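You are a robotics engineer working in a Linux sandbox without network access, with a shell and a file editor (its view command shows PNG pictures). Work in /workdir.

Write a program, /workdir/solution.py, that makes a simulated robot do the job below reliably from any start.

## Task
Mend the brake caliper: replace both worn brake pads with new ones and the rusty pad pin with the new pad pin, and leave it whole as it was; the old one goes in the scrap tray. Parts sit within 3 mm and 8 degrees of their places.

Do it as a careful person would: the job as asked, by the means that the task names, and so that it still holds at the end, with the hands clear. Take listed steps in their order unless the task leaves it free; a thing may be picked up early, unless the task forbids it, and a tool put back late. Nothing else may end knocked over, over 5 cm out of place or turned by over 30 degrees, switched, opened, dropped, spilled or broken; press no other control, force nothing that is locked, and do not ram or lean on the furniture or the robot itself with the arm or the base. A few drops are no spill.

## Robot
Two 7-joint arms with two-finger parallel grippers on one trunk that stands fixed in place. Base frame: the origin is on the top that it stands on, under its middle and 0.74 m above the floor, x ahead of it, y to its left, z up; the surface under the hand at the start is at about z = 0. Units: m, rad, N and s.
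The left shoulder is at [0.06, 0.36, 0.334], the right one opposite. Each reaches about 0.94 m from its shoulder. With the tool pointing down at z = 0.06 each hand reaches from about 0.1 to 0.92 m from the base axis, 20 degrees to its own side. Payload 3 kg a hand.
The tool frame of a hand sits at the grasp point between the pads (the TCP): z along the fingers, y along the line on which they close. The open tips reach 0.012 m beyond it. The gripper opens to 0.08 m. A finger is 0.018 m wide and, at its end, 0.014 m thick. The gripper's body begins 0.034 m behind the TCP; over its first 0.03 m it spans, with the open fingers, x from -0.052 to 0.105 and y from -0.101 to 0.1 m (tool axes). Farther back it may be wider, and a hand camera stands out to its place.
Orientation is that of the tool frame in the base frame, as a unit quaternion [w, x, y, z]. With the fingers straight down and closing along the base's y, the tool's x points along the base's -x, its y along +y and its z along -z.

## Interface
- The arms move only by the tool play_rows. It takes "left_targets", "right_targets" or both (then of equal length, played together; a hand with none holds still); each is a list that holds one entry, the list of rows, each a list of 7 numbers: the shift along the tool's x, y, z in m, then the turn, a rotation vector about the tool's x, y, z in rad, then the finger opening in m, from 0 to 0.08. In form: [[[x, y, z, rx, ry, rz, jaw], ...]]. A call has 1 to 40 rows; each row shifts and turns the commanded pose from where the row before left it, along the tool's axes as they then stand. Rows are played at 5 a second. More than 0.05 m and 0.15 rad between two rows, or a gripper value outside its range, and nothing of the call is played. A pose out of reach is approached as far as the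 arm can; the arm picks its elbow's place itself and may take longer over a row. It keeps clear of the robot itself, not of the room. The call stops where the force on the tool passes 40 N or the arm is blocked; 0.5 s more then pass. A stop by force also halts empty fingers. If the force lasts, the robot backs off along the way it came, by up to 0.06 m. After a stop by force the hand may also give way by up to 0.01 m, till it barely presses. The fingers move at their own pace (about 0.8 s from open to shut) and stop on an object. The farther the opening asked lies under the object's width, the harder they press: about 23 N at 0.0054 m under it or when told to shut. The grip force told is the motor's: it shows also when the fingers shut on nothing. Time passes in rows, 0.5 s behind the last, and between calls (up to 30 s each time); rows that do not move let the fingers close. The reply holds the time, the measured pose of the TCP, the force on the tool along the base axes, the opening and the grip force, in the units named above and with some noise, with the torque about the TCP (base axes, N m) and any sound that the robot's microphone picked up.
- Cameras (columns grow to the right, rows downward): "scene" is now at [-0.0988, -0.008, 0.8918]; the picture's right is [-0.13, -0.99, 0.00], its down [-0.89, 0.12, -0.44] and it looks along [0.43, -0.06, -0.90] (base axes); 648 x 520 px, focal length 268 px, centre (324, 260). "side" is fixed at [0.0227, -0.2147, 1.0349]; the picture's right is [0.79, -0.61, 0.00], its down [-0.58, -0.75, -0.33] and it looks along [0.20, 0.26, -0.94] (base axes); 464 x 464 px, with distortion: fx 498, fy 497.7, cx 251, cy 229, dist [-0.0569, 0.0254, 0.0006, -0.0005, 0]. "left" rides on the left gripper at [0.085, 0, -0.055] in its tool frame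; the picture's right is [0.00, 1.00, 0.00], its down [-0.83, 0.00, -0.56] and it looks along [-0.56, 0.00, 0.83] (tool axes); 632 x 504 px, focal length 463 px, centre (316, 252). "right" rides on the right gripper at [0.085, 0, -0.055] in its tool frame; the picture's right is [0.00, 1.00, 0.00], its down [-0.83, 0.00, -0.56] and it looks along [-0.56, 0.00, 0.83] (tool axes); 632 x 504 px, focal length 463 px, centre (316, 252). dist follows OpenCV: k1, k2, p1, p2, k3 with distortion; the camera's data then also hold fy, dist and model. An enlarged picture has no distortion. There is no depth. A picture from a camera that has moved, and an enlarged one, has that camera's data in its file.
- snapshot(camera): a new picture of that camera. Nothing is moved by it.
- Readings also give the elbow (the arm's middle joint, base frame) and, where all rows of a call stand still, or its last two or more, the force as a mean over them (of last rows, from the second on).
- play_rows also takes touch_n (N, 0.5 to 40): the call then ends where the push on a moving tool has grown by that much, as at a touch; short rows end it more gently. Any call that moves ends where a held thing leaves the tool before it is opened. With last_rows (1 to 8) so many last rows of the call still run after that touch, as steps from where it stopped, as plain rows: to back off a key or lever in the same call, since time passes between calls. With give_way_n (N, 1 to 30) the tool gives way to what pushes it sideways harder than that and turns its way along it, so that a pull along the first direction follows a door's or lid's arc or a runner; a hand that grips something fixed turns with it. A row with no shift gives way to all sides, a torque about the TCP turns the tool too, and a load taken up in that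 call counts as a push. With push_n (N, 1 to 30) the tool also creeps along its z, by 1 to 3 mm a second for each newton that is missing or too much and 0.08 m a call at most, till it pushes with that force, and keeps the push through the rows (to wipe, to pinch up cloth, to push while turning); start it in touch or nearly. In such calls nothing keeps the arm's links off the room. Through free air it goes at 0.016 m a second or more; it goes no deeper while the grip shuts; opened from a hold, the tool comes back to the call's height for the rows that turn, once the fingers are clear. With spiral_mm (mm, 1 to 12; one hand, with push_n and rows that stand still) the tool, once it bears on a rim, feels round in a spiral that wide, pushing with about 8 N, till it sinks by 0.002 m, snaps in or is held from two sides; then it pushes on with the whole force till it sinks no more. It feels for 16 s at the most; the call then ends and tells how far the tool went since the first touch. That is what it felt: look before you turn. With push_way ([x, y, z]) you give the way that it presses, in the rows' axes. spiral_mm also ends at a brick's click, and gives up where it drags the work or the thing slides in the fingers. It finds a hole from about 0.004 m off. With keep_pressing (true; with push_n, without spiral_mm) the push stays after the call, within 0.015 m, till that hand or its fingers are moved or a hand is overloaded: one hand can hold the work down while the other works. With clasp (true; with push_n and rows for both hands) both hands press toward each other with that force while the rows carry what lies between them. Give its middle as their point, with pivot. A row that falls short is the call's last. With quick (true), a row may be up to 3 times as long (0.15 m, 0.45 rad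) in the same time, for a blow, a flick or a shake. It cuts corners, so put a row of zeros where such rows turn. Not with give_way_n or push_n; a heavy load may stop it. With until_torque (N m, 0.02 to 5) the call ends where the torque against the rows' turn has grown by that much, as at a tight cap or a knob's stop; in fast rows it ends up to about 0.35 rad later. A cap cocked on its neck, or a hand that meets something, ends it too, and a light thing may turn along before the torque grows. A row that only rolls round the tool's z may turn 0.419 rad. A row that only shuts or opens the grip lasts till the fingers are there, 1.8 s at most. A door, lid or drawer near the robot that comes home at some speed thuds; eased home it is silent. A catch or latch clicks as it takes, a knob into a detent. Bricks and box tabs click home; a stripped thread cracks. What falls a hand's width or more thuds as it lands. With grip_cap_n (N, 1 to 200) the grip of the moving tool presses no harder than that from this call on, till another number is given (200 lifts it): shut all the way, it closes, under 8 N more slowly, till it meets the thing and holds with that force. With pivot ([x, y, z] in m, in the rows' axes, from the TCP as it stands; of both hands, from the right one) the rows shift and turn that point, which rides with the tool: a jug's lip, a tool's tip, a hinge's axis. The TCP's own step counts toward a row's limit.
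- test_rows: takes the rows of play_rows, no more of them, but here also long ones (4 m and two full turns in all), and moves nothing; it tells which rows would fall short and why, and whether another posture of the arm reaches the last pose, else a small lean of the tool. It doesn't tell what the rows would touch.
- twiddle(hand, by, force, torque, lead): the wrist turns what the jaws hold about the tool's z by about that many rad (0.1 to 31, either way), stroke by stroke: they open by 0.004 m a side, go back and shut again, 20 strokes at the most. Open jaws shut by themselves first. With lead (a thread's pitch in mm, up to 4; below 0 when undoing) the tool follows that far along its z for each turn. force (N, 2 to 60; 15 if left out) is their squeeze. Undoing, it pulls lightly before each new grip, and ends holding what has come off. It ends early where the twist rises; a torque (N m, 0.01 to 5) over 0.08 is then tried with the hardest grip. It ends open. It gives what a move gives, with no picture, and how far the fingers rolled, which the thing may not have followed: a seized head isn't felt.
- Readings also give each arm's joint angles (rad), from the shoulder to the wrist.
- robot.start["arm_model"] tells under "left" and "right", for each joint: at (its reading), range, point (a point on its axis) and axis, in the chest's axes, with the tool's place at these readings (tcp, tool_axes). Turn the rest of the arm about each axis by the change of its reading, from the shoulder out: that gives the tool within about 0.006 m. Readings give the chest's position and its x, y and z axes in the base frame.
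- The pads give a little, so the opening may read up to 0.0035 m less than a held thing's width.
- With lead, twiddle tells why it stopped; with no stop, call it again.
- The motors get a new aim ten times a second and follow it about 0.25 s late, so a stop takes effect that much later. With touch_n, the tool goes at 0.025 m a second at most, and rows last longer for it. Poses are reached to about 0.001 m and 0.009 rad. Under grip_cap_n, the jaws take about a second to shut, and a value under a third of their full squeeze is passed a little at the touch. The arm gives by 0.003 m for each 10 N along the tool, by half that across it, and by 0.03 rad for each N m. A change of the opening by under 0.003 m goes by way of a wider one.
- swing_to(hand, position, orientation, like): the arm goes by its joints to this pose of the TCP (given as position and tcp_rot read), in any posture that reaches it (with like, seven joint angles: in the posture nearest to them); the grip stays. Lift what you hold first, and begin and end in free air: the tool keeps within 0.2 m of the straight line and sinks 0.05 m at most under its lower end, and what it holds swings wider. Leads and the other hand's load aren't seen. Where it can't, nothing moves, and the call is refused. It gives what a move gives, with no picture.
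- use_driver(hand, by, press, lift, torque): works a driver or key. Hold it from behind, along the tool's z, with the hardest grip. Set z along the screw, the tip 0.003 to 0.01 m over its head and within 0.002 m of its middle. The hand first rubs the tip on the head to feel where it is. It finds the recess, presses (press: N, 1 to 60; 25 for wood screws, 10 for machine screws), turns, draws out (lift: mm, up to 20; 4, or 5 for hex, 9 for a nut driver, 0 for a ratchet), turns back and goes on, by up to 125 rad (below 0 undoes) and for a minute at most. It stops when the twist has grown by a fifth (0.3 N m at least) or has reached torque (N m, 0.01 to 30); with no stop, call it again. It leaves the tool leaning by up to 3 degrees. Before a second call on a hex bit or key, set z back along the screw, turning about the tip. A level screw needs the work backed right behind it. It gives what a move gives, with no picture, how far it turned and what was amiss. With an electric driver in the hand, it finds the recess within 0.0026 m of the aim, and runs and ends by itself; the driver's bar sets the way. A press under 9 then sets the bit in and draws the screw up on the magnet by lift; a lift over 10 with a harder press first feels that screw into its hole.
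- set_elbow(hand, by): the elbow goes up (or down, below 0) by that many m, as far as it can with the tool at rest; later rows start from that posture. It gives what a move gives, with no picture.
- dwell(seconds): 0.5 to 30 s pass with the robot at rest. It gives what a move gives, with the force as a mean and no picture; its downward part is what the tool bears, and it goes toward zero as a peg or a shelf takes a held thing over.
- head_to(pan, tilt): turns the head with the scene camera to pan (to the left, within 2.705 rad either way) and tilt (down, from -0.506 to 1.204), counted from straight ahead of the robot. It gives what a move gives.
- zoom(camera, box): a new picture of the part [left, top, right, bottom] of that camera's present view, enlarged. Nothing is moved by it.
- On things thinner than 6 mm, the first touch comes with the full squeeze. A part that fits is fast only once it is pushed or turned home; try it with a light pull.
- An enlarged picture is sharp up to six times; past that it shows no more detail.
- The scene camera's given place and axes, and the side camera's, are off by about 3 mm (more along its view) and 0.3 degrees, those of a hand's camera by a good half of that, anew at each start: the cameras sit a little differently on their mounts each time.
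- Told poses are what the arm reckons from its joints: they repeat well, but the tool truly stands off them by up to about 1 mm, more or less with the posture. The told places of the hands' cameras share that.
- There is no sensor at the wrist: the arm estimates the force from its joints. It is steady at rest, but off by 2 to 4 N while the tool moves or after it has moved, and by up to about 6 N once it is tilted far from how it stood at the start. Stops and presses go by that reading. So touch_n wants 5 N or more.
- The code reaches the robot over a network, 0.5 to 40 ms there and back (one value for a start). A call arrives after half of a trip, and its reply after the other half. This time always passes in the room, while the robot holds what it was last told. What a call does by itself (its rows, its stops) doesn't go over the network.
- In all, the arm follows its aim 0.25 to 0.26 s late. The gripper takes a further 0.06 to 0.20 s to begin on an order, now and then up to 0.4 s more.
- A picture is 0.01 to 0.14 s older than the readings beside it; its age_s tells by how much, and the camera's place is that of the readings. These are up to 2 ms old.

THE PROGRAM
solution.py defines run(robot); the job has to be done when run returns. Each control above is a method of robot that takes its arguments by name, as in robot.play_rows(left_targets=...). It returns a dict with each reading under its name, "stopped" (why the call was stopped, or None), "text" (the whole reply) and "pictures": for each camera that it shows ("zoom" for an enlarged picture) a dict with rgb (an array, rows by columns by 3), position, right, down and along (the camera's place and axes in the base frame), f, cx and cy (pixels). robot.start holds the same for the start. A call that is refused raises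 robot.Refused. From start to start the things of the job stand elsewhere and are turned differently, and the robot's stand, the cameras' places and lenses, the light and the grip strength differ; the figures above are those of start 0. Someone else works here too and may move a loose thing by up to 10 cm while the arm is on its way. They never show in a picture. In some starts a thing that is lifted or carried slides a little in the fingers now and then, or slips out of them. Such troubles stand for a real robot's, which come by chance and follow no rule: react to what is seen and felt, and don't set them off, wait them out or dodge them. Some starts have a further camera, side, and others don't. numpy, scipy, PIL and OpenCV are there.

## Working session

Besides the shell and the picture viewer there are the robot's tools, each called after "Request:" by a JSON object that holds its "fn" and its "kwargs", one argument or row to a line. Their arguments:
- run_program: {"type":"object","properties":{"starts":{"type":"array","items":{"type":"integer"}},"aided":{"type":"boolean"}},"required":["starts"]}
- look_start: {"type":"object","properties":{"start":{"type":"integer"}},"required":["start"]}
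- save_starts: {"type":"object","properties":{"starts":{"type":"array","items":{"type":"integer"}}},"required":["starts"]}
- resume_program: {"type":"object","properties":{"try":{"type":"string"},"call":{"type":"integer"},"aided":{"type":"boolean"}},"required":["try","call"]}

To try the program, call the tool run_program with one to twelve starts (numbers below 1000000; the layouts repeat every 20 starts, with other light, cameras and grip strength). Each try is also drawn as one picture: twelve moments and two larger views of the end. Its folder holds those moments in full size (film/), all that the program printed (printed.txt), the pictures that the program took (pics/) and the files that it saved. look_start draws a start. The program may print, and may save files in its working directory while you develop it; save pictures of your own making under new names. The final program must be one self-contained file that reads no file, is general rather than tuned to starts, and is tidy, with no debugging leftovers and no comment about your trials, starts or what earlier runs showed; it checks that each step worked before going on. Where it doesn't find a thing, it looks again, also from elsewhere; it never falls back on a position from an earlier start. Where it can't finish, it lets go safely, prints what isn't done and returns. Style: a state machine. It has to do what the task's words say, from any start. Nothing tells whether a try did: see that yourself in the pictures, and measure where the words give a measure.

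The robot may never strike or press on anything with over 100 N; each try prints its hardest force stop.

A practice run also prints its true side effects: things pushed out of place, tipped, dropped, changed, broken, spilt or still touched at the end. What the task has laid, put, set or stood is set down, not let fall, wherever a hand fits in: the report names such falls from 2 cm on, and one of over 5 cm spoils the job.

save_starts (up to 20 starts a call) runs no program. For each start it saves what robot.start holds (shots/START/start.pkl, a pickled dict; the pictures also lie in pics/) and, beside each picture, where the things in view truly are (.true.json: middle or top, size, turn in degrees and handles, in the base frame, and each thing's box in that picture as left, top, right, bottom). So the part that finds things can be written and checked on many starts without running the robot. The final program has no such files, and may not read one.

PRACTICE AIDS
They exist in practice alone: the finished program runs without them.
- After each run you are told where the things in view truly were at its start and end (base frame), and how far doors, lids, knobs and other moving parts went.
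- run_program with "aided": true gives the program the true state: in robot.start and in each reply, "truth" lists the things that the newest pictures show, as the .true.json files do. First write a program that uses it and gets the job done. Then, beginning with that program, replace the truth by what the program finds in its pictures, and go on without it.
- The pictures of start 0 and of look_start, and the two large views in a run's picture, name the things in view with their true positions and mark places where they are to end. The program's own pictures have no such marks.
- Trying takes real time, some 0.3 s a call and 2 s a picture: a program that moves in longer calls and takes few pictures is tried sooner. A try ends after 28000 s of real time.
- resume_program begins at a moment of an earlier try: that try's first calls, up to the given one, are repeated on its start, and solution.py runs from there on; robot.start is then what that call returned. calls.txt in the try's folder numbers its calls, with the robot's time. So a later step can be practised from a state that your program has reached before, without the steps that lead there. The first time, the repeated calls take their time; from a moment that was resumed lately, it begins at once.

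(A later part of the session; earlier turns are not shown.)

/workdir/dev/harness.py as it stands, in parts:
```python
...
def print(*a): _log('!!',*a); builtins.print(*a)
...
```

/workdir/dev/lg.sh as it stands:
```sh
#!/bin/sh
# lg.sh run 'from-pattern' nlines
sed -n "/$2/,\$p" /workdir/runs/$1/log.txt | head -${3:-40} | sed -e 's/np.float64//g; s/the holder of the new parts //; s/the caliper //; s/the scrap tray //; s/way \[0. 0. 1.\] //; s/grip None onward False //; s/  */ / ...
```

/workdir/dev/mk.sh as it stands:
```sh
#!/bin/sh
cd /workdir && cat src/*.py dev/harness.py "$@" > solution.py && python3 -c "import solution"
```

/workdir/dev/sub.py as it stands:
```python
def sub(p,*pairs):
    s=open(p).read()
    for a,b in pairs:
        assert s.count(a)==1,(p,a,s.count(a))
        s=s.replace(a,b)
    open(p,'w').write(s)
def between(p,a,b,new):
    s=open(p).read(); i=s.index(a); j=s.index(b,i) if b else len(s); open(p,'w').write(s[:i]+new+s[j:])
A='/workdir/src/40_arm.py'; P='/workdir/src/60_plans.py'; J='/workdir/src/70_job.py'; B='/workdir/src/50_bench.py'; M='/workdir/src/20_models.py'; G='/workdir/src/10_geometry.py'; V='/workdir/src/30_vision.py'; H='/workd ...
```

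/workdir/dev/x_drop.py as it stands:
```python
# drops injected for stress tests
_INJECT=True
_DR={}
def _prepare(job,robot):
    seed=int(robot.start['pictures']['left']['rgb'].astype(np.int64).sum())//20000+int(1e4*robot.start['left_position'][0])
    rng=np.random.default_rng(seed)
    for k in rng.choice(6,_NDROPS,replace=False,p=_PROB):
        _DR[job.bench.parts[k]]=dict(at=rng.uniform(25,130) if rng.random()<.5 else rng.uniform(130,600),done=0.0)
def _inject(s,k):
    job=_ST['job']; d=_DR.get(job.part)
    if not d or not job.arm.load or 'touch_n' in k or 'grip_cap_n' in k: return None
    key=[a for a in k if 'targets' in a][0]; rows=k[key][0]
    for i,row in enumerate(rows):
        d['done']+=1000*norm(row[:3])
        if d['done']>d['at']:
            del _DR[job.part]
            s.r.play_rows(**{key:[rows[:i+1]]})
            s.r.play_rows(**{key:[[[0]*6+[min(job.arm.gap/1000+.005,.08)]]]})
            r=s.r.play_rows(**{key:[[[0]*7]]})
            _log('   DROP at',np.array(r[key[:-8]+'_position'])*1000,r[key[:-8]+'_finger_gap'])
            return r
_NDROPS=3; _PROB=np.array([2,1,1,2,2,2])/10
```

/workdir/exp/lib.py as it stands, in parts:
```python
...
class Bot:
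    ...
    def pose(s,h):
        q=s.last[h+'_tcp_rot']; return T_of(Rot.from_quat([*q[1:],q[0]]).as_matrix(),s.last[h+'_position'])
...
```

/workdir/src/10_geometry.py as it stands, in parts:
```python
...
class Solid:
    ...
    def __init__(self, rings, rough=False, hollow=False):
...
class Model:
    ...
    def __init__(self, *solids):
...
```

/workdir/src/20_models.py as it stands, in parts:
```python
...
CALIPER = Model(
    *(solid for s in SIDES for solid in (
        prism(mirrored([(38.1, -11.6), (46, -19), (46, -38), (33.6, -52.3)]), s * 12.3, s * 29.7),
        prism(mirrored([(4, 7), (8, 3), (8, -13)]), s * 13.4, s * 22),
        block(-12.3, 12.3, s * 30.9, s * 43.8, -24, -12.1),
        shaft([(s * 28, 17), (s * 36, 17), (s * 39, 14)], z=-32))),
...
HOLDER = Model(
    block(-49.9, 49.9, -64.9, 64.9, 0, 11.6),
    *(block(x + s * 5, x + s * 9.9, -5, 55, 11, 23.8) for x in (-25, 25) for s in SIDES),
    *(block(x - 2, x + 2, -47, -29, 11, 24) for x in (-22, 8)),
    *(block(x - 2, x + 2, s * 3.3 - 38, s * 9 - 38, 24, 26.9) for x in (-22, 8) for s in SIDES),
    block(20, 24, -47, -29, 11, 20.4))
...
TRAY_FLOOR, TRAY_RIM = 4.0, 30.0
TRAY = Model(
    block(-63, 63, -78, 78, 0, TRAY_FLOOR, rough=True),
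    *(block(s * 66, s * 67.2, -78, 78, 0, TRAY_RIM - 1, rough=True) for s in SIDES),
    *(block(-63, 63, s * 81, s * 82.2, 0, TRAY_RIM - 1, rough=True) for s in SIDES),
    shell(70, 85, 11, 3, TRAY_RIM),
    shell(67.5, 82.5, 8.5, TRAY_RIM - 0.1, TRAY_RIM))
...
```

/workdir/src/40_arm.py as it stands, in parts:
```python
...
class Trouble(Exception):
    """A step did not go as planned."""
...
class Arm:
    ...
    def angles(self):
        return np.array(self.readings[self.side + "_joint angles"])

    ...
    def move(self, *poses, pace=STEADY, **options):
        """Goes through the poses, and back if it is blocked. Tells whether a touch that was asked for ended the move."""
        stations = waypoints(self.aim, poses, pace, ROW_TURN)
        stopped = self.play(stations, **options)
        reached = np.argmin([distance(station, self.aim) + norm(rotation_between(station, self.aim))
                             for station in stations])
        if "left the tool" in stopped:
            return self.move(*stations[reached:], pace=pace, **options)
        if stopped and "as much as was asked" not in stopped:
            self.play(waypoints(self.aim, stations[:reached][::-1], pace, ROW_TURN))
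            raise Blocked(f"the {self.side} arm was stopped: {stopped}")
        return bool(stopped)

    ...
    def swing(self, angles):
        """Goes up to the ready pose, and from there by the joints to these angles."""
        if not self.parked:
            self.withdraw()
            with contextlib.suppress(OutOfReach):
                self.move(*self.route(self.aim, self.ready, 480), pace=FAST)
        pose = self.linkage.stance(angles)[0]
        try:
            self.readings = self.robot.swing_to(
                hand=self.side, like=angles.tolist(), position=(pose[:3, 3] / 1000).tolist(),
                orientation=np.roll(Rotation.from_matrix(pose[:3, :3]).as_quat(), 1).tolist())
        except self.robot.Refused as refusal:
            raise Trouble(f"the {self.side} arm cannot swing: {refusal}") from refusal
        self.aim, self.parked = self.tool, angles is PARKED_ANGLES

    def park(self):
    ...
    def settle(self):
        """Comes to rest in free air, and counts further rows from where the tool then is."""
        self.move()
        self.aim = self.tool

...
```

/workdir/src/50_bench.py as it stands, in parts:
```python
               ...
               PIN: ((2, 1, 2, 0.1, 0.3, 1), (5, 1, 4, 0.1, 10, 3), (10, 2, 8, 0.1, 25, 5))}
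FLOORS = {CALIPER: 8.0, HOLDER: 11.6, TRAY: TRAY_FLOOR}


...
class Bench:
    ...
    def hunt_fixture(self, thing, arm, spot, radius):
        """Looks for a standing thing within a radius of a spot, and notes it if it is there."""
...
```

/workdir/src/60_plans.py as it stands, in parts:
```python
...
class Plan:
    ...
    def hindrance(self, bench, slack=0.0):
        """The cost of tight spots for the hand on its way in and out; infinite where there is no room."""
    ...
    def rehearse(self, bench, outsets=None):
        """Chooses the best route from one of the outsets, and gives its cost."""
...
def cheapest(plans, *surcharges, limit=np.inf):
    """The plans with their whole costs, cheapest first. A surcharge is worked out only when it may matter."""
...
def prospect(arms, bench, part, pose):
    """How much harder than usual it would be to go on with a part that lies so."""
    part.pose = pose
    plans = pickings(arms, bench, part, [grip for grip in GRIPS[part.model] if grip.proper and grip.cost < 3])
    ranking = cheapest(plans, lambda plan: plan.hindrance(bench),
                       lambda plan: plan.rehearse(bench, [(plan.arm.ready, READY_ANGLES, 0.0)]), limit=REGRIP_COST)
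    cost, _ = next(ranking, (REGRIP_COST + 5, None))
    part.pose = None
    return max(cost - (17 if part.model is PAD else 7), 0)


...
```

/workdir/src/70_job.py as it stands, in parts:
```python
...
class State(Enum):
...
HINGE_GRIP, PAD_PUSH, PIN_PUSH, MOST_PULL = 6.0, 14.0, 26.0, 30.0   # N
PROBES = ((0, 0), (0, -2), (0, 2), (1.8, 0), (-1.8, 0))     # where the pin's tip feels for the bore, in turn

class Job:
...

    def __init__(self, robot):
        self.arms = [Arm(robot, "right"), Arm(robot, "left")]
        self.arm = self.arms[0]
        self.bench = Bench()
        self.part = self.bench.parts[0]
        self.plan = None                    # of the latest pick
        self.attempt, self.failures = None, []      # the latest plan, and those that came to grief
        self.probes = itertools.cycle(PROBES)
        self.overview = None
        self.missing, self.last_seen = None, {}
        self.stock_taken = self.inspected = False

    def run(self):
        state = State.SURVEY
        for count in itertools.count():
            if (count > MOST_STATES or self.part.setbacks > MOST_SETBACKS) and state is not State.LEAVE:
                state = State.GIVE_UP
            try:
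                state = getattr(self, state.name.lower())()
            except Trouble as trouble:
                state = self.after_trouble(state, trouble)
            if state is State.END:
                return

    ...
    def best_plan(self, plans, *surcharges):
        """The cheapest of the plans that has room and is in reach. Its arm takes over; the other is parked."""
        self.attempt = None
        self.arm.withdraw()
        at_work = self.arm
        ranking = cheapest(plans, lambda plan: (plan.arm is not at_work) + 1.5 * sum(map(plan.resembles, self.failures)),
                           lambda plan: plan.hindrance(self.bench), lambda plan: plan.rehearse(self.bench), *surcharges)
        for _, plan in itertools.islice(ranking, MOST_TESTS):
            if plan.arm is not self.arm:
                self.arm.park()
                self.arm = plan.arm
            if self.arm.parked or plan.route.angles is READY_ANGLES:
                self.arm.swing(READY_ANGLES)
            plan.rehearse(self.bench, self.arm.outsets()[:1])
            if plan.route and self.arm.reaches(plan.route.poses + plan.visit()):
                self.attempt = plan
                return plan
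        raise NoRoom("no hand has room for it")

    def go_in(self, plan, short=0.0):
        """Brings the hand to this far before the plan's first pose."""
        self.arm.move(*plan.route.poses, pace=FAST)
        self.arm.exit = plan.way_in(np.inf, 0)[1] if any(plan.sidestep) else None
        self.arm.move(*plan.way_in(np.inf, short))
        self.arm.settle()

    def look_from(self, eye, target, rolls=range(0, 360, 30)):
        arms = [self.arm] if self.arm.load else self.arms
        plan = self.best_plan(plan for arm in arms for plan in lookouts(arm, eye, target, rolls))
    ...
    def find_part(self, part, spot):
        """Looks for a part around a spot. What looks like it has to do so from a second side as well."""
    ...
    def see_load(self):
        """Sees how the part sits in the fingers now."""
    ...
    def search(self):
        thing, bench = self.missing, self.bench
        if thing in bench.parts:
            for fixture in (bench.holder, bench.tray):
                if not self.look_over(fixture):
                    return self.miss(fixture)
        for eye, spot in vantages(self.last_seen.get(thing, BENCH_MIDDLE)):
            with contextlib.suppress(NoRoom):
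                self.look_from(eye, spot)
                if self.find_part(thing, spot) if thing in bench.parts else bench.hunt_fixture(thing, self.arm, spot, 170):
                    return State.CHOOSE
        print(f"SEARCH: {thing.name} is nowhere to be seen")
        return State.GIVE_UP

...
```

```bash
cd /workdir/dev && python3 - <<'E'
from sub import *
sub(B,("FLOORS = {CALIPER: 8.0, HOLDER: 11.6, TRAY: TRAY_FLOOR}\n",""))
sub(A,('''"""Goes through the poses, and back if it is blocked. Tells whether a touch that was asked for ended the move."""''','''"""Goes through the poses, and back if it is blocked. Tells whether a touch that was asked for ended it."""'''),
('''        try:
            self.readings = self.robot.swing_to(
                hand=self.side, like=angles.tolist(), position=(pose[:3, 3] / 1000).tolist(),
                orientation=np.roll(Rotation.from_matrix(pose[:3, :3]).as_quat(), 1).tolist())
        except self.robot.Refused as refusal:
            raise Trouble(f"the {self.side} arm cannot swing: {refusal}") from refusal
''','''        self.readings = self.robot.swing_to(
            hand=self.side, like=angles.tolist(), position=(pose[:3, 3] / 1000).tolist(),
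            orientation=np.roll(Rotation.from_matrix(pose[:3, :3]).as_quat(), 1).tolist())
'''))
sub(J,("PROBES = ((0, 0), (0, -2), (0, 2), (1.8, 0), (-1.8, 0))     # where the pin's tip feels for the bore, in turn",
"PROBES = ((0, -0.8), (0, -2.6), (1.8, -0.8), (-1.8, -0.8), (0, 1))  # where the pin's tip feels for the bore, in turn"),
('''        ranking = cheapest(plans, lambda plan: (plan.arm is not at_work) + 1.5 * sum(map(plan.resembles, self.failures)),
                           lambda plan: plan.hindrance(self.bench), lambda plan: plan.rehearse(self.bench), *surcharges)
''','''        ranking = cheapest(
            plans, lambda plan: (plan.arm is not at_work) + 1.5 * sum(map(plan.resembles, self.failures)),
            lambda plan: plan.hindrance(self.bench), lambda plan: plan.rehearse(self.bench), *surcharges)
'''),
('''                if self.find_part(thing, spot) if thing in bench.parts else bench.hunt_fixture(thing, self.arm, spot, 170):
                    return State.CHOOSE
''','''                if self.find_part(thing, spot) if loose else bench.hunt_fixture(thing, self.arm, spot, 170):
                    return State.CHOOSE
'''),
('''        thing, bench = self.missing, self.bench
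        if thing in bench.parts:
''','''        thing, bench = self.missing, self.bench
        loose = thing in bench.parts
        if loose:
'''),
('''        arm.settle()
        self.see_load()
        return State.CHOOSE
''','''        arm.settle()
        return State.CHOOSE if self.see_load() or not self.part.seats else State.SET_ASIDE
'''),
('''    def __init__(self, robot):
        self.arms =''','''    def __init__(self, robot):
        self.robot = robot
        self.arms ='''),
("            except Trouble as trouble:\n                state =","            except (Trouble, self.robot.Refused) as trouble:\n                state ="),
("        except Trouble as trouble:\n            print(f\"The hand","        except (Trouble, self.robot.Refused) as trouble:\n            print(f\"The hand"),
)
E
cd .. && awk 'length>120{print FILENAME": "FNR": "length}' src/*.py; dev/mk.sh
```

```text
(no output)
```

Request:
{"fn": "run_program", "kwargs": {
  "starts": [18,0,2,3,4,5],
  "aided": true
}}

```text
start 18: the program ran to its end; ended at 349 s after 270 calls; force stops 0; side effects: none; picture: runs/035_start18/film.png
truly, at the start (base frame, m): new brake pad middle [0.269, -0.214, 0.044], turned -112.0 degrees; new brake pad middle [0.288, -0.168, 0.044], turned -112.0 degrees; new pad pin middle [0.219, -0.169, 0.027], turned 13.0 degrees; worn brake pad middle [0.233, 0.003, 0.168], turned -105.0 degrees; worn brake pad middle [0.237, 0.017, 0.168], turned 75.0 degrees; rusty pad pin middle [0.233, 0.004, 0.181], turned -105.0 degrees; scrap tray top [0.166, 0.183, 0.004], turned -90.0 degrees; brake leaflet middle [0.497, -0.055, 0.133], turned -87.0 degrees; pad holder middle [0.255, -0.182, 0.014], turned -112.0 degrees
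truly, at the end (base frame, m): new brake pad middle [0.233, 0.003, 0.168], turned -105.0 degrees; new brake pad middle [0.236, 0.016, 0.168], turned 75.0 degrees; new pad pin middle [0.233, 0.004, 0.181], turned -29.0 degrees; worn brake pad middle [0.203, 0.158, 0.009], turned 91.0 degrees; worn brake pad middle [0.126, 0.156, 0.009], turned 83.0 degrees; rusty pad pin middle [0.163, 0.215, 0.009], turned 74.0 degrees; scrap tray top [0.166, 0.183, 0.004], turned -90.0 degrees
Done: the new pads and the new pin are in the caliper, the old ones in the scrap tray.

start 0: the program ran to its end; ended at 449 s after 361 calls; force stops 0; side effects: none; picture: runs/035_start0/film.png
truly, at the start (base frame, m): new brake pad middle [0.229, -0.221, 0.044], turned -68.0 degrees; new brake pad middle [0.211, -0.175, 0.044], turned -68.0 degrees; new pad pin middle [0.162, -0.223, 0.027], turned 57.0 degrees; worn brake pad middle [0.233, -0.047, 0.168], turned -105.0 degrees; worn brake pad middle [0.237, -0.033, 0.168], turned 75.0 degrees; rusty pad pin middle [0.233, -0.046, 0.181], turned -105.0 degrees; scrap tray top [0.188, 0.125, 0.004], turned -80.0 degrees; brake leaflet middle [0.452, -0.155, 0.133], turned -97.0 degrees
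truly, at the end (base frame, m): new brake pad middle [0.234, -0.046, 0.168], turned -105.0 degrees; new brake pad middle [0.237, -0.034, 0.168], turned 75.0 degrees; new pad pin middle [0.233, -0.046, 0.181], turned -16.0 degrees; worn brake pad middle [0.152, 0.095, 0.009], turned 100.0 degrees; worn brake pad middle [0.226, 0.132, 0.009], turned 43.0 degrees; rusty pad pin middle [0.179, 0.159, 0.009], turned -12.0 degrees; scrap tray top [0.188, 0.125, 0.004], turned -80.0 degrees
Done: the new pads and the new pin are in the caliper, the old ones in the scrap tray.

start 2: the program ran to its end; ended at 346 s after 270 calls; force stops 0; side effects: none; picture: runs/035_start2/film.png
truly, at the start (base frame, m): new brake pad middle [0.261, -0.184, 0.044], turned -110.0 degrees; new brake pad middle [0.278, -0.137, 0.044], turned -110.0 degrees; new pad pin middle [0.21, -0.14, 0.027], turned 15.0 degrees; worn brake pad middle [0.283, 0.003, 0.168], turned -105.0 degrees; worn brake pad middle [0.287, 0.017, 0.168], turned 75.0 degrees; rusty pad pin middle [0.283, 0.004, 0.181], turned -105.0 degrees; scrap tray top [0.242, 0.179, 0.004], turned -96.0 degrees; brake leaflet middle [0.49, -0.024, 0.133], turned -85.0 degrees
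truly, at the end (base frame, m): new brake pad middle [0.283, 0.004, 0.168], turned -105.0 degrees; new brake pad middle [0.287, 0.016, 0.168], turned 75.0 degrees; new pad pin middle [0.283, 0.004, 0.181], turned -37.0 degrees; worn brake pad middle [0.204, 0.159, 0.009], turned 178.0 degrees; worn brake pad middle [0.278, 0.149, 0.009], turned 83.0 degrees; rusty pad pin middle [0.244, 0.215, 0.009], turned 69.0 degrees; scrap tray top [0.242, 0.179, 0.004], turned -96.0 degrees
Done: the new pads and the new pin are in the caliper, the old ones in the scrap tray.

start 3: the program ran to its end; ended at 384 s after 274 calls; force stops 0; side effects: none; picture: runs/035_start3/film.png
truly, at the start (base frame, m): new brake pad middle [0.19, -0.114, 0.044], turned -105.0 degrees; new brake pad middle [0.203, -0.066, 0.044], turned -105.0 degrees; new pad pin middle [0.136, -0.075, 0.027], turned 25.0 degrees; worn brake pad middle [0.233, 0.053, 0.168], turned -105.0 degrees; worn brake pad middle [0.237, 0.067, 0.168], turned 75.0 degrees; rusty pad pin middle [0.233, 0.054, 0.181], turned -105.0 degrees; scrap tray top [0.225, 0.222, 0.004], turned -102.0 degrees; brake leaflet middle [0.483, -0.004, 0.133], turned -87.0 degrees; scrap tray middle [0.225, 0.222, 0.015], turned -102.0 degrees
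truly, at the end (base frame, m): new brake pad middle [0.233, 0.054, 0.168], turned -105.0 degrees; new brake pad middle [0.237, 0.067, 0.168], turned 75.0 degrees; new pad pin middle [0.233, 0.054, 0.181], turned -17.0 degrees; worn brake pad middle [0.261, 0.214, 0.009], turned 14.0 degrees; worn brake pad middle [0.189, 0.256, 0.012], turned -12.0 degrees; rusty pad pin middle [0.231, 0.257, 0.009], turned -86.0 degrees; scrap tray top [0.225, 0.222, 0.004], turned -102.0 degrees
Done: the new pads and the new pin are in the caliper, the old ones in the scrap tray.

start 4: the program ran to its end; ended at 333 s after 270 calls; force stops 0; side effects: none; picture: runs/035_start4/film.png
truly, at the start (base frame, m): new brake pad middle [0.269, -0.255, 0.044], turned -124.0 degrees; new brake pad middle [0.297, -0.213, 0.044], turned -124.0 degrees; new pad pin middle [0.23, -0.2, 0.027], turned 1.0 degrees; worn brake pad middle [0.283, -0.047, 0.168], turned -105.0 degrees; worn brake pad middle [0.287, -0.033, 0.168], turned 75.0 degrees; rusty pad pin middle [0.283, -0.046, 0.181], turned -105.0 degrees; scrap tray top [0.234, 0.148, 0.004], turned -74.0 degrees; brake leaflet middle [0.496, -0.126, 0.133], turned -92.0 degrees
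truly, at the end (base frame, m): new brake pad middle [0.283, -0.046, 0.168], turned -105.0 degrees; new brake pad middle [0.287, -0.034, 0.168], turned 75.0 degrees; new pad pin middle [0.283, -0.046, 0.181], turned 153.0 degrees; worn brake pad middle [0.278, 0.137, 0.009], turned 105.0 degrees; worn brake pad middle [0.204, 0.114, 0.009], turned 108.0 degrees; rusty pad pin middle [0.223, 0.183, 0.009], turned 93.0 degrees; scrap tray top [0.234, 0.149, 0.004], turned -74.0 degrees
Done: the new pads and the new pin are in the caliper, the old ones in the scrap tray.

start 5: the program ran to its end; ended at 376 s after 276 calls; force stops 0; side effects: none; picture: runs/035_start5/film.png
truly, at the start (base frame, m): new brake pad middle [0.351, -0.189, 0.044], turned -100.0 degrees; new brake pad middle [0.359, -0.14, 0.044], turned -100.0 degrees; new pad pin middle [0.293, -0.155, 0.027], turned 26.0 degrees; worn brake pad middle [0.233, 0.003, 0.168], turned -105.0 degrees; worn brake pad middle [0.237, 0.017, 0.168], turned 75.0 degrees; rusty pad pin middle [0.233, 0.004, 0.181], turned -105.0 degrees; scrap tray top [0.296, 0.157, 0.004], turned -101.0 degrees; brake leaflet middle [0.565, -0.014, 0.133], turned -85.0 degrees
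truly, at the end (base frame, m): new brake pad middle [0.234, 0.004, 0.168], turned -105.0 degrees; new brake pad middle [0.237, 0.017, 0.168], turned 75.0 degrees; new pad pin middle [0.233, 0.004, 0.181], turned -41.0 degrees; worn brake pad middle [0.264, 0.187, 0.009], turned -101.0 degrees; worn brake pad middle [0.328, 0.124, 0.009], turned 79.0 degrees; rusty pad pin middle [0.299, 0.19, 0.009], turned 64.0 degrees; scrap tray top [0.296, 0.157, 0.004], turned -101.0 degrees
Done: the new pads and the new pin are in the caliper, the old ones in the scrap tray.
```

```bash
cd /workdir; grep -nE "^\[|False" runs/035_start0/log.txt | grep -v onward | cut -c1-190 | head -60
```

```text
1:[0s call 0] SURVEY the rusty pin
2:    calibrate right fingers -> False w 0.59 m 0.59 v 1.00 pic [0] d [ 0.4  0.7  0.7  0.  -0.  -0. ] at [ 411.6 -349.8  423.4] cpu 0.1
3:    calibrate left fingers -> False w 0.51 m 0.52 v 0.88 pic [1] d [-1.7  0.  -1.9  0.  -0.  -0. ] at [523.2  17.5 437.8] cpu 0.1
12:[29s call 31] TAKE_STOCK the rusty pin
15:[35s call 36] APPROACH the rusty pin
18:[42s call 41] GRASP the rusty pin
22:[48s call 45] DRAW_OUT the rusty pin
25:[54s call 50] SCRAP the rusty pin
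34:[82s call 68] APPROACH the first worn pad
38:[91s call 74] GRASP the first worn pad
42:[98s call 78] DRAW_OUT the first worn pad
45:[103s call 83] SCRAP the first worn pad
55:[133s call 103] APPROACH the second worn pad
59:[143s call 109] GRASP the second worn pad
63:[149s call 113] DRAW_OUT the second worn pad
66:[154s call 118] SCRAP the second worn pad
76:[179s call 138] APPROACH the first new pad
80:[202s call 147] GRASP the first new pad
84:[208s call 151] DRAW_OUT the first new pad
87:[214s call 156] FIT_PAD the first new pad
96:[234s call 175] APPROACH the second new pad
100:[244s call 181] GRASP the second new pad
104:[250s call 185] DRAW_OUT the second new pad
107:[256s call 190] FIT_PAD the second new pad
116:[279s call 209] APPROACH the new pin
126:[312s call 233] GRASP the new pin
130:[319s call 237] DRAW_OUT the new pin
133:[325s call 242] FIT_PIN the new pin
135:[325s call 242] SET_ASIDE the new pin
141:[344s call 252] SEARCH the new pin
150:[383s call 301] APPROACH the new pin
153:[391s call 306] GRASP the new pin
157:[397s call 310] DRAW_OUT the new pin
160:[404s call 315] FIT_PIN the new pin
172:[432s call 341] INSPECT the new pin
183:[441s call 359] LEAVE the new pin
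```

View /workdir/runs/035_start0/film.png

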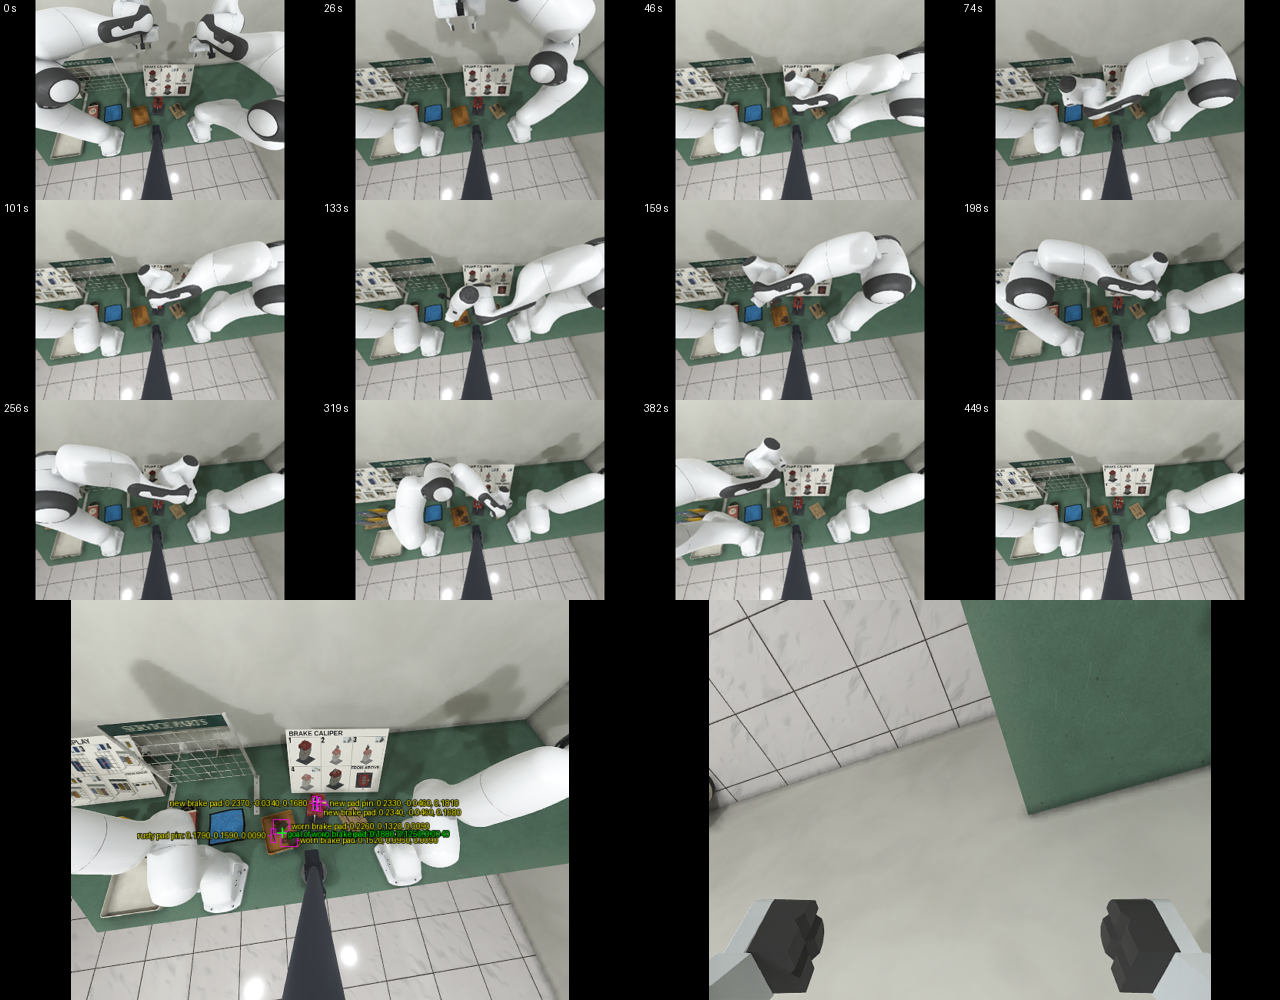

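```bash
cd /workdir && dev/lg.sh 035_start0 'APPROACH the new pin' 58 230
```

```text
[279s call 209] APPROACH the new pin
 x left hand would fall short: row 20, 21, 22, 23, 24, 25 (row 20: the arm would meet the other arm; short by 0.033 m and 0.0 rad; another posture of the arm reaches the las
 x left hand would fall short: row 24, 25 (row 24: the arm would meet the robot's body; short by 0.018 m and 0.0 rad; another posture of the arm reaches the last pose)
 x left hand would fall short: row 24, 25 (row 24: the arm would meet the robot's body; short by 0.023 m and 0.0 rad; another posture of the arm reaches the last pose)
 x left hand would fall short: row 24, 25 (row 24: the arm would meet the robot's body; short by 0.023 m and 0.0 rad; another posture of the arm reaches the last pose)
 x left hand would fall short: row 24, 25 (row 24: the arm would meet the robot's body; short by 0.018 m and 0.0 rad; another posture of the arm reaches the last pose)
 x left hand would fall short: row 24, 25 (row 24: the arm would meet the robot's body; short by 0.018 m and 0.0 rad; another posture of the arm reaches the last pose)
 plan left cost 35.0+0.2 at [164.5 -224.6 34.8] head 23 slant 16 roll -51 strain 1.9 route 0.3 step 0 grip (63.4, 4, False) onward False tests 7 cpu 4.6
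 confirm HOLDER True w 0.54 m 0.60 v 0.52 pic [53] d [-0.4 1.2 -0.2 0. -0.1 0.1] at [197.9 -208.2 0.6]
 confirm the new pin PIN True w 0.65 m 0.65 v 0.95 pic [54] d [-0.1 -0.9 -0.6 0. -0.2 0. ] at [168.4 -238.7 26.5]
[312s call 233] GRASP the new pin
 l 315.8 {'touch_n': 12.0} p [164.1 -223.9 37.5] F [0.4 -0.5 -0.6] gap 75.6 0.0 []
 l 317.1 {'touch_n': 12.0} p [164.1 -224. 33.9] F [0.2 -2.2 0. ] gap 75.6 0.0 []
 l 318.7 G p [164. -224. 33.9] F [-0.4 -1. -0.7] gap 62.1 22.7 []
[319s call 237] DRAW_OUT the new pin
 l 321.5 {'touch_n': 30.0} p [164.1 -223.5 73.2] F [1.5 -2.1 1.2] gap 62.1 22.9 []
 see_load [0. -15.4 -5.7 -3.7 -3.6 -90.8] PIN True w 0.72 m 0.72 v 0.94 pic [55] d [-0.4 -0.1 0.6 -2.3 -0.3 0.8] at [168.4 -238.9 293.5]
[325s call 242] FIT_PIN the new pin
 no plan; tests 0
[325s call 242] SET_ASIDE the new pin
 plan left cost 5.3+0.3 at [329.7 149.9 12.2] head -0 slant 0 roll -97 strain 0.0 route 0.3 step 0 tests 1 cpu 2.6
 see_load [0.3 -15.3 -5.6 -3.7 -3.6 -90.8] PIN True w 0.70 m 0.71 v 0.96 pic [56] d [-0.1 0.4 0.3 -0. 0.1 -0.2] at [331. 134.3 42.4]
 l 338.8 {'touch_n': 12.0} p [330.5 149.2 16. ] F [-0.6 0.1 -0.5] gap 62.1 22.9 []
 l 340.1 {'touch_n': 12.0} p [330.3 149.5 12.7] F [-0.5 3.2 4.4] gap 62.1 22.7 []
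 l 341.0 G p [330.3 149.4 12.7] F [0.4 0.7 0.1] gap 75.0 0.0 []
[344s call 252] SEARCH the new pin
 plan left cost 2.5+0.0 at [168.8 -189.1 313.5] head -62 slant 27 roll -102 strain 0.0 route 0.3 step 0 tests 1
 hunt_fixture HOLDER True w 0.74 m 0.74 v 1.00 pic [58] d [0.1 0. 0.1 -0. -0. -0. ] at [196.1 -208.8 1.1] cpu 0.6
 plan left cost 3.3+0.0 at [227.9 145.7 311.8] head 178 slant 29 roll 78 strain 0.0 route 0.3 step 0 tests 1 cpu 0.8
 hunt_fixture TRAY True w 0.76 m 0.76 v 1.00 pic [60] d [-0. 0.1 0.3 0. 0. 0. ] at [190.1 125.9 -0.5] cpu 0.5
 plan left cost 2.1+0.0 at [378.2 150. 390.5] head -180 slant 30 roll 72 strain 0.0 route 0.3 step 0 tests 1
 hunt_part the new pin True
 plan left cost 2.9+0.0 at [376.9 126.6 334. ] head 27 slant 19 roll -57 strain 0.0 route 0.3 step 0 tests 1 cpu 0.2
 find_part the new pin true [[331, 150, 5]] PIN True w 0.73 m 0.73 v 1.00 pic [87] d [1.3 -2.1 -1.9 0.3 -0.4 -0. ] at [331.2 133.7 3.9] cpu 7.8
[383s call 301] APPROACH the new pin
 plan left cost 0.9+0.6 at [331.6 124.4 14. ] head 89 slant 4 roll -20 strain 0.0 route 0.3 step 0 grip (12.0, 0, True) onward True tests 1 cpu 0.8
 confirm the new pin PIN True w 0.71 m 0.71 v 1.00 pic [88] d [-0.1 -0.8 -1.4 1.3 -1.6 -0.2] at [331. 133.8 4.4]
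[391s call 306] GRASP the new pin
 l 394.5 {'touch_n': 12.0} p [331.7 124.9 17.8] F [1.3 0.8 1. ] gap 23.4 0.1 []
 l 395.8 {'touch_n': 12.0} p [331.4 124.7 13.3] F [0.9 0.8 1.4] gap 23.4 0.1 []
 l 396.9 G p [331.4 124.7 13.3] F [0.8 0.6 1.3] gap 10.8 23.4 []
[397s call 310] DRAW_OUT the new pin
 l 399.7 {'touch_n': 30.0} p [330.9 125.3 53.9] F [0.7 -0.3 -1.5] gap 10.8 22.5 []
 see_load [10.5 0.1 -6.4 0.3 -0. -179.7] PIN True w 0.71 m 0.73 v 0.85 pic [89] d [0.1 0.6 0.3 -0. 0. 0.4] at [331.1 135.8 292.7]
[404s call 315] FIT_PIN the new pin
 plan left cost 0.0+0.0 at [226.7 -74.2 188.5] head 75 slant 0 roll 9 strain 0.0 route 0.3 step 0 tests 1
 confirm CALIPER True w 0.51 m 0.54 v 0.73 pic [90] d [-1.3 -0.1 -0.3 -0. 0. -0. ] at [235.6 -40.1 181.7]
 see_load [10.4 0.1 -6.5 0.3 -0. -179.7] PIN True w 0.71 m 0.73 v 0.84 pic [91] d [0.4 -0. -0.3 0. -0.6 -0. ] at [214.7 -119.8 180.4]
 l 416.6 {'touch_n': 10} p [216.5 -111.4 187.7] F [0. -0.5 -1. ] gap 10.8 23.5 []
 l 419.1 {'touch_n': 15} p [221.8 -91.4 188.1] F [-3.4 -8.4 -1. ] gap 10.8 23.1 []
 l 421.2 {'touch_n': 15} p [223.8 -83.7 188. ] F [-3.9 -8.9 1.4] gap 10.8 23.2 []
 l 424.5 {'touch_n': 26.0} p [226.8 -71.7 188.3] F [-3.3 -12.4 0.2] gap 10.8 22.5 ['heard: snap']
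 l 425.9 G p [226.8 -71.7 188.2] F [0.8 -0.6 1.3] gap 24.0 0.0 []
 plan left cost 2.4+0.0 at [235.6 -88.2 310.5] head 90 slant 30 roll 28 strain 0.0 route 0.3 step 0 tests 1 cpu 0.3
 hunt_fixture CALIPER True w 0.44 m 0.44 v 1.00 pic [93] d [0. -0. 0.2 -0. 0. -0. ] at [235.4 -41.5 181.8] cpu 1.1
 confirm the new pin PIN True w 0.65 m 0.73 v 0.51 pic [94] d [-0.4 0.3 -1.4 -0. -0.2 0.2] at [229.8 -62.8 180.4]
[432s call 341] INSPECT the new pin
 plan left cost 2.0+0.0 at [235.4 -89.6 310.5] head 90 slant 30 roll 28 strain 0.0 route 0.3 step 0 tests 1
```

```bash
cd /workdir && dev/mk.sh dev/x_drop.py
```

```text
(no output)
```

Request:
{"fn": "run_program", "kwargs": {
  "starts": [1,6,7,8,9,11],
  "aided": true
}}

```text
start 1: the program ran to its end; ended at 2014 s after 1951 calls; force stops 0; side effects: brake pad on the floor; picture: runs/036_start1/film.png
truly, at the start (base frame, m): new brake pad middle [0.185, -0.202, 0.044], turned -71.0 degrees; new brake pad middle [0.169, -0.154, 0.044], turned -71.0 degrees; new pad pin middle [0.118, -0.199, 0.027], turned 54.0 degrees; worn brake pad middle [0.283, -0.097, 0.168], turned -105.0 degrees; worn brake pad middle [0.287, -0.083, 0.168], turned 75.0 degrees; rusty pad pin middle [0.283, -0.096, 0.181], turned -105.0 degrees; scrap tray top [0.319, 0.064, 0.004], turned -88.0 degrees; brake leaflet middle [0.566, -0.204, 0.133], turned -102.0 degrees; scrap tray middle [0.319, 0.064, 0.015], turned -88.0 degrees
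truly, at the end (base frame, m): new brake pad middle [0.287, -0.083, 0.168], turned 75.0 degrees; new brake pad middle [-0.788, 0.26, -0.735], turned -113.0 degrees; new pad pin middle [0.118, -0.199, 0.027], turned -166.0 degrees; worn brake pad middle [0.27, -0.3, 0.005], turned 0.0 degrees; worn brake pad middle [0.279, 0.088, 0.009], turned -179.0 degrees; rusty pad pin middle [0.318, 0.098, 0.009], turned -71.0 degrees; scrap tray top [0.319, 0.064, 0.004], turned -88.0 degrees
SCRAP, the first worn pad: it slipped out of the fingers
FIT_PAD, the first new pad: it slipped out of the fingers
FIT_PAD, the second new pad: it slipped out of the fingers
APPROACH, the second new pad: it does not lie as it seemed to
GRASP, the second new pad: the fingers did not close on it as they should
GRASP, the second new pad: the fingers did not close on it as they should
GRASP, the second new pad: the fingers did not close on it as they should
APPROACH, the second new pad: it does not lie as it seemed to
GRASP, the second new pad: the fingers did not close on it as they should
GRASP, the second new pad: the fingers did not close on it as they should
GRASP, the second new pad: the fingers did not close on it as they should
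GRASP, the second new pad: the fingers did not close on it as they should
GRASP, the second new pad: the fingers did not close on it as they should
GRASP, the second new pad: the fingers did not close on it as they should
Not done: the second new pad is not in its seat; the new pin is not in its seat.

start 6: the program ran to its end; ended at 656 s after 537 calls; force stops 0; side effects: none; picture: runs/036_start6/film.png
truly, at the start (base frame, m): new brake pad middle [0.339, -0.261, 0.044], turned -78.0 degrees; new brake pad middle [0.329, -0.212, 0.044], turned -78.0 degrees; new pad pin middle [0.273, -0.252, 0.027], turned 49.0 degrees; worn brake pad middle [0.283, -0.097, 0.168], turned -105.0 degrees; worn brake pad middle [0.287, -0.083, 0.168], turned 75.0 degrees; rusty pad pin middle [0.283, -0.096, 0.181], turned -105.0 degrees; scrap tray top [0.311, 0.089, 0.004], turned -109.0 degrees; brake leaflet middle [0.564, -0.166, 0.133], turned -89.0 degrees
truly, at the end (base frame, m): new brake pad middle [0.283, -0.097, 0.168], turned -105.0 degrees; new brake pad middle [0.287, -0.083, 0.168], turned 75.0 degrees; new pad pin middle [0.283, -0.096, 0.181], turned -43.0 degrees; worn brake pad middle [0.337, 0.051, 0.009], turned 72.0 degrees; worn brake pad middle [0.274, 0.1, 0.009], turned -21.0 degrees; rusty pad pin middle [0.323, 0.122, 0.009], turned 16.0 degrees; scrap tray top [0.311, 0.089, 0.004], turned -109.0 degrees
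SCRAP, the first worn pad: it slipped out of the fingers
DRAW_OUT, the second new pad: it slipped out of the fingers
Done: the new pads and the new pin are in the caliper, the old ones in the scrap tray.

start 7: the program ran to its end; ended at 332 s after 327 calls; force stops 0; side effects: brake old pin was dropped, not set down; picture: runs/036_start7/film.png
truly, at the start (base frame, m): new brake pad middle [0.355, -0.262, 0.044], turned -64.0 degrees; new brake pad middle [0.333, -0.217, 0.044], turned -64.0 degrees; new pad pin middle [0.288, -0.268, 0.027], turned 63.0 degrees; worn brake pad middle [0.283, -0.097, 0.168], turned -105.0 degrees; worn brake pad middle [0.287, -0.083, 0.168], turned 75.0 degrees; rusty pad pin middle [0.283, -0.096, 0.181], turned -105.0 degrees; scrap tray top [0.277, 0.069, 0.004], turned -89.0 degrees; brake leaflet middle [0.59, -0.185, 0.133], turned -90.0 degrees; pad holder middle [0.321, -0.25, 0.014], turned -64.0 degrees
truly, at the end (base frame, m): new brake pad middle [0.355, -0.262, 0.044], turned -64.0 degrees; new brake pad middle [0.333, -0.217, 0.044], turned -64.0 degrees; new pad pin middle [0.283, 0.105, 0.009], turned -97.0 degrees; worn brake pad middle [0.283, -0.097, 0.168], turned -105.0 degrees; worn brake pad middle [0.287, -0.083, 0.168], turned 75.0 degrees; rusty pad pin middle [0.181, -0.475, 0.005], turned 26.0 degrees; scrap tray top [0.277, 0.069, 0.004], turned -89.0 degrees
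SCRAP, the rusty pin: it slipped out of the fingers
SEARCH: the rusty pin is nowhere to be seen
Not done: the rusty pin is not in the scrap tray; the first worn pad is not in the scrap tray; the second worn pad is not in the scrap tray; the first new pad is not in its seat; the second new pad is not in its seat; the new pin is not in its seat.

start 8: the program ran to its end; ended at 757 s after 580 calls; force stops 0; side effects: brake old pin was dropped, not set down; picture: runs/036_start8/film.png
truly, at the start (base frame, m): new brake pad middle [0.229, -0.105, 0.044], turned -109.0 degrees; new brake pad middle [0.245, -0.058, 0.044], turned -109.0 degrees; new pad pin middle [0.177, -0.063, 0.027], turned 21.0 degrees; worn brake pad middle [0.283, 0.053, 0.168], turned -105.0 degrees; worn brake pad middle [0.287, 0.067, 0.168], turned 75.0 degrees; rusty pad pin middle [0.283, 0.054, 0.181], turned -105.0 degrees; scrap tray top [0.359, 0.227, 0.004], turned -99.0 degrees; brake leaflet middle [0.598, -0.023, 0.133], turned -81.0 degrees
truly, at the end (base frame, m): new brake pad middle [0.284, 0.054, 0.168], turned -105.0 degrees; new brake pad middle [0.286, 0.066, 0.168], turned 75.0 degrees; new pad pin middle [0.177, -0.062, 0.027], turned -15.0 degrees; worn brake pad middle [0.422, -0.089, 0.005], turned 180.0 degrees; worn brake pad middle [0.397, 0.242, 0.009], turned -27.0 degrees; rusty pad pin middle [0.323, 0.202, 0.009], turned 103.0 degrees; scrap tray top [0.358, 0.224, 0.004], turned -98.0 degrees
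SCRAP, the rusty pin: it slipped out of the fingers
DRAW_OUT, the second new pad: it slipped out of the fingers
FIT_PAD, the second new pad: it slipped out of the fingers
APPROACH, the second new pad: it does not lie as it seemed to
FIT_PAD, the second new pad: it caught on its way into the caliper
FIT_PAD, the second new pad: it caught on its way into the caliper
FIT_PAD, the second new pad: it caught on its way into the caliper
FIT_PAD, the second new pad: it caught on its way into the caliper
FIT_PAD, the second new pad: it caught on its way into the caliper
FIT_PAD, the second new pad: it caught on its way into the caliper
FIT_PAD, the second new pad: it caught on its way into the caliper
FIT_PAD, the second new pad: it caught on its way into the caliper
GRASP, the second new pad: the fingers did not close on it as they should
Not done: the second new pad is not in its seat; the new pin is not in its seat.

start 9: the program ran to its end; ended at 3512 s after 3297 calls; force stops 0; side effects: none; picture: runs/036_start9/film.png
truly, at the start (base frame, m): new brake pad middle [0.215, -0.123, 0.044], turned -105.0 degrees; new brake pad middle [0.228, -0.075, 0.044], turned -105.0 degrees; new pad pin middle [0.16, -0.084, 0.027], turned 26.0 degrees; worn brake pad middle [0.283, 0.053, 0.168], turned -105.0 degrees; worn brake pad middle [0.287, 0.067, 0.168], turned 75.0 degrees; rusty pad pin middle [0.283, 0.054, 0.181], turned -105.0 degrees; scrap tray top [0.166, 0.194, 0.004], turned -72.0 degrees; brake leaflet middle [0.531, -0.029, 0.133], turned -103.0 degrees
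truly, at the end (base frame, m): new brake pad middle [0.276, 0.056, 0.178], turned -105.0 degrees; new brake pad middle [0.228, -0.075, 0.044], turned -105.0 degrees; new pad pin middle [0.16, -0.084, 0.027], turned 18.0 degrees; worn brake pad middle [0.299, 0.271, 0.005], turned 0.0 degrees; worn brake pad middle [0.41, 0.055, 0.005], turned -41.0 degrees; rusty pad pin middle [0.153, 0.226, 0.009], turned -175.0 degrees; scrap tray top [0.166, 0.194, 0.004], turned -72.0 degrees
DRAW_OUT, the second worn pad: it slipped out of the fingers
FIT_PAD, the first new pad: it slipped out of the fingers
GRASP, the first new pad: the fingers did not close on it as they should
GRASP, the first new pad: the fingers did not close on it as they should
GRASP, the first new pad: the fingers met something on their way to it
APPROACH, the first new pad: it does not lie as it seemed to
APPROACH, the first new pad: it does not lie as it seemed to
GRASP, the first new pad: the fingers did not close on it as they should
APPROACH, the first new pad: no hand has room for it
GRASP, the first new pad: the fingers did not close on it as they should
GRASP, the first new pad: the fingers did not close on it as they should
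APPROACH, the first new pad: it does not lie as it seemed to
FIT_PAD, the first new pad: it slipped out of the fingers
Not done: the first new pad is not in its seat; the second new pad is not in its seat; the new pin is not in its seat.

start 11: the program ran to its end; ended at 640 s after 525 calls; force stops 0; side effects: none; picture: runs/036_start11/film.png
truly, at the start (base frame, m): new brake pad middle [0.168, -0.064, 0.044], turned -105.0 degrees; new brake pad middle [0.181, -0.016, 0.044], turned -105.0 degrees; new pad pin middle [0.114, -0.026, 0.027], turned 21.0 degrees; worn brake pad middle [0.283, 0.053, 0.168], turned -105.0 degrees; worn brake pad middle [0.287, 0.067, 0.168], turned 75.0 degrees; rusty pad pin middle [0.283, 0.054, 0.181], turned -105.0 degrees; scrap tray top [0.192, 0.198, 0.004], turned -70.0 degrees; brake leaflet middle [0.481, -0.048, 0.133], turned -96.0 degrees
truly, at the end (base frame, m): new brake pad middle [0.283, 0.053, 0.168], turned -105.0 degrees; new brake pad middle [0.286, 0.067, 0.168], turned 75.0 degrees; new pad pin middle [0.283, 0.054, 0.181], turned -14.0 degrees; worn brake pad middle [0.23, 0.212, 0.009], turned -158.0 degrees; worn brake pad middle [0.165, 0.162, 0.009], turned 113.0 degrees; rusty pad pin middle [0.183, 0.23, 0.009], turned -9.0 degrees; scrap tray top [0.192, 0.198, 0.004], turned -70.0 degrees
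DRAW_OUT, the rusty pin: it slipped out of the fingers
SCRAP, the first worn pad: it has slid in the fingers
DRAW_OUT, the second worn pad: it slipped out of the fingers
DRAW_OUT, the first new pad: it slipped out of the fingers
Done: the new pads and the new pin are in the caliper, the old ones in the scrap tray.
```

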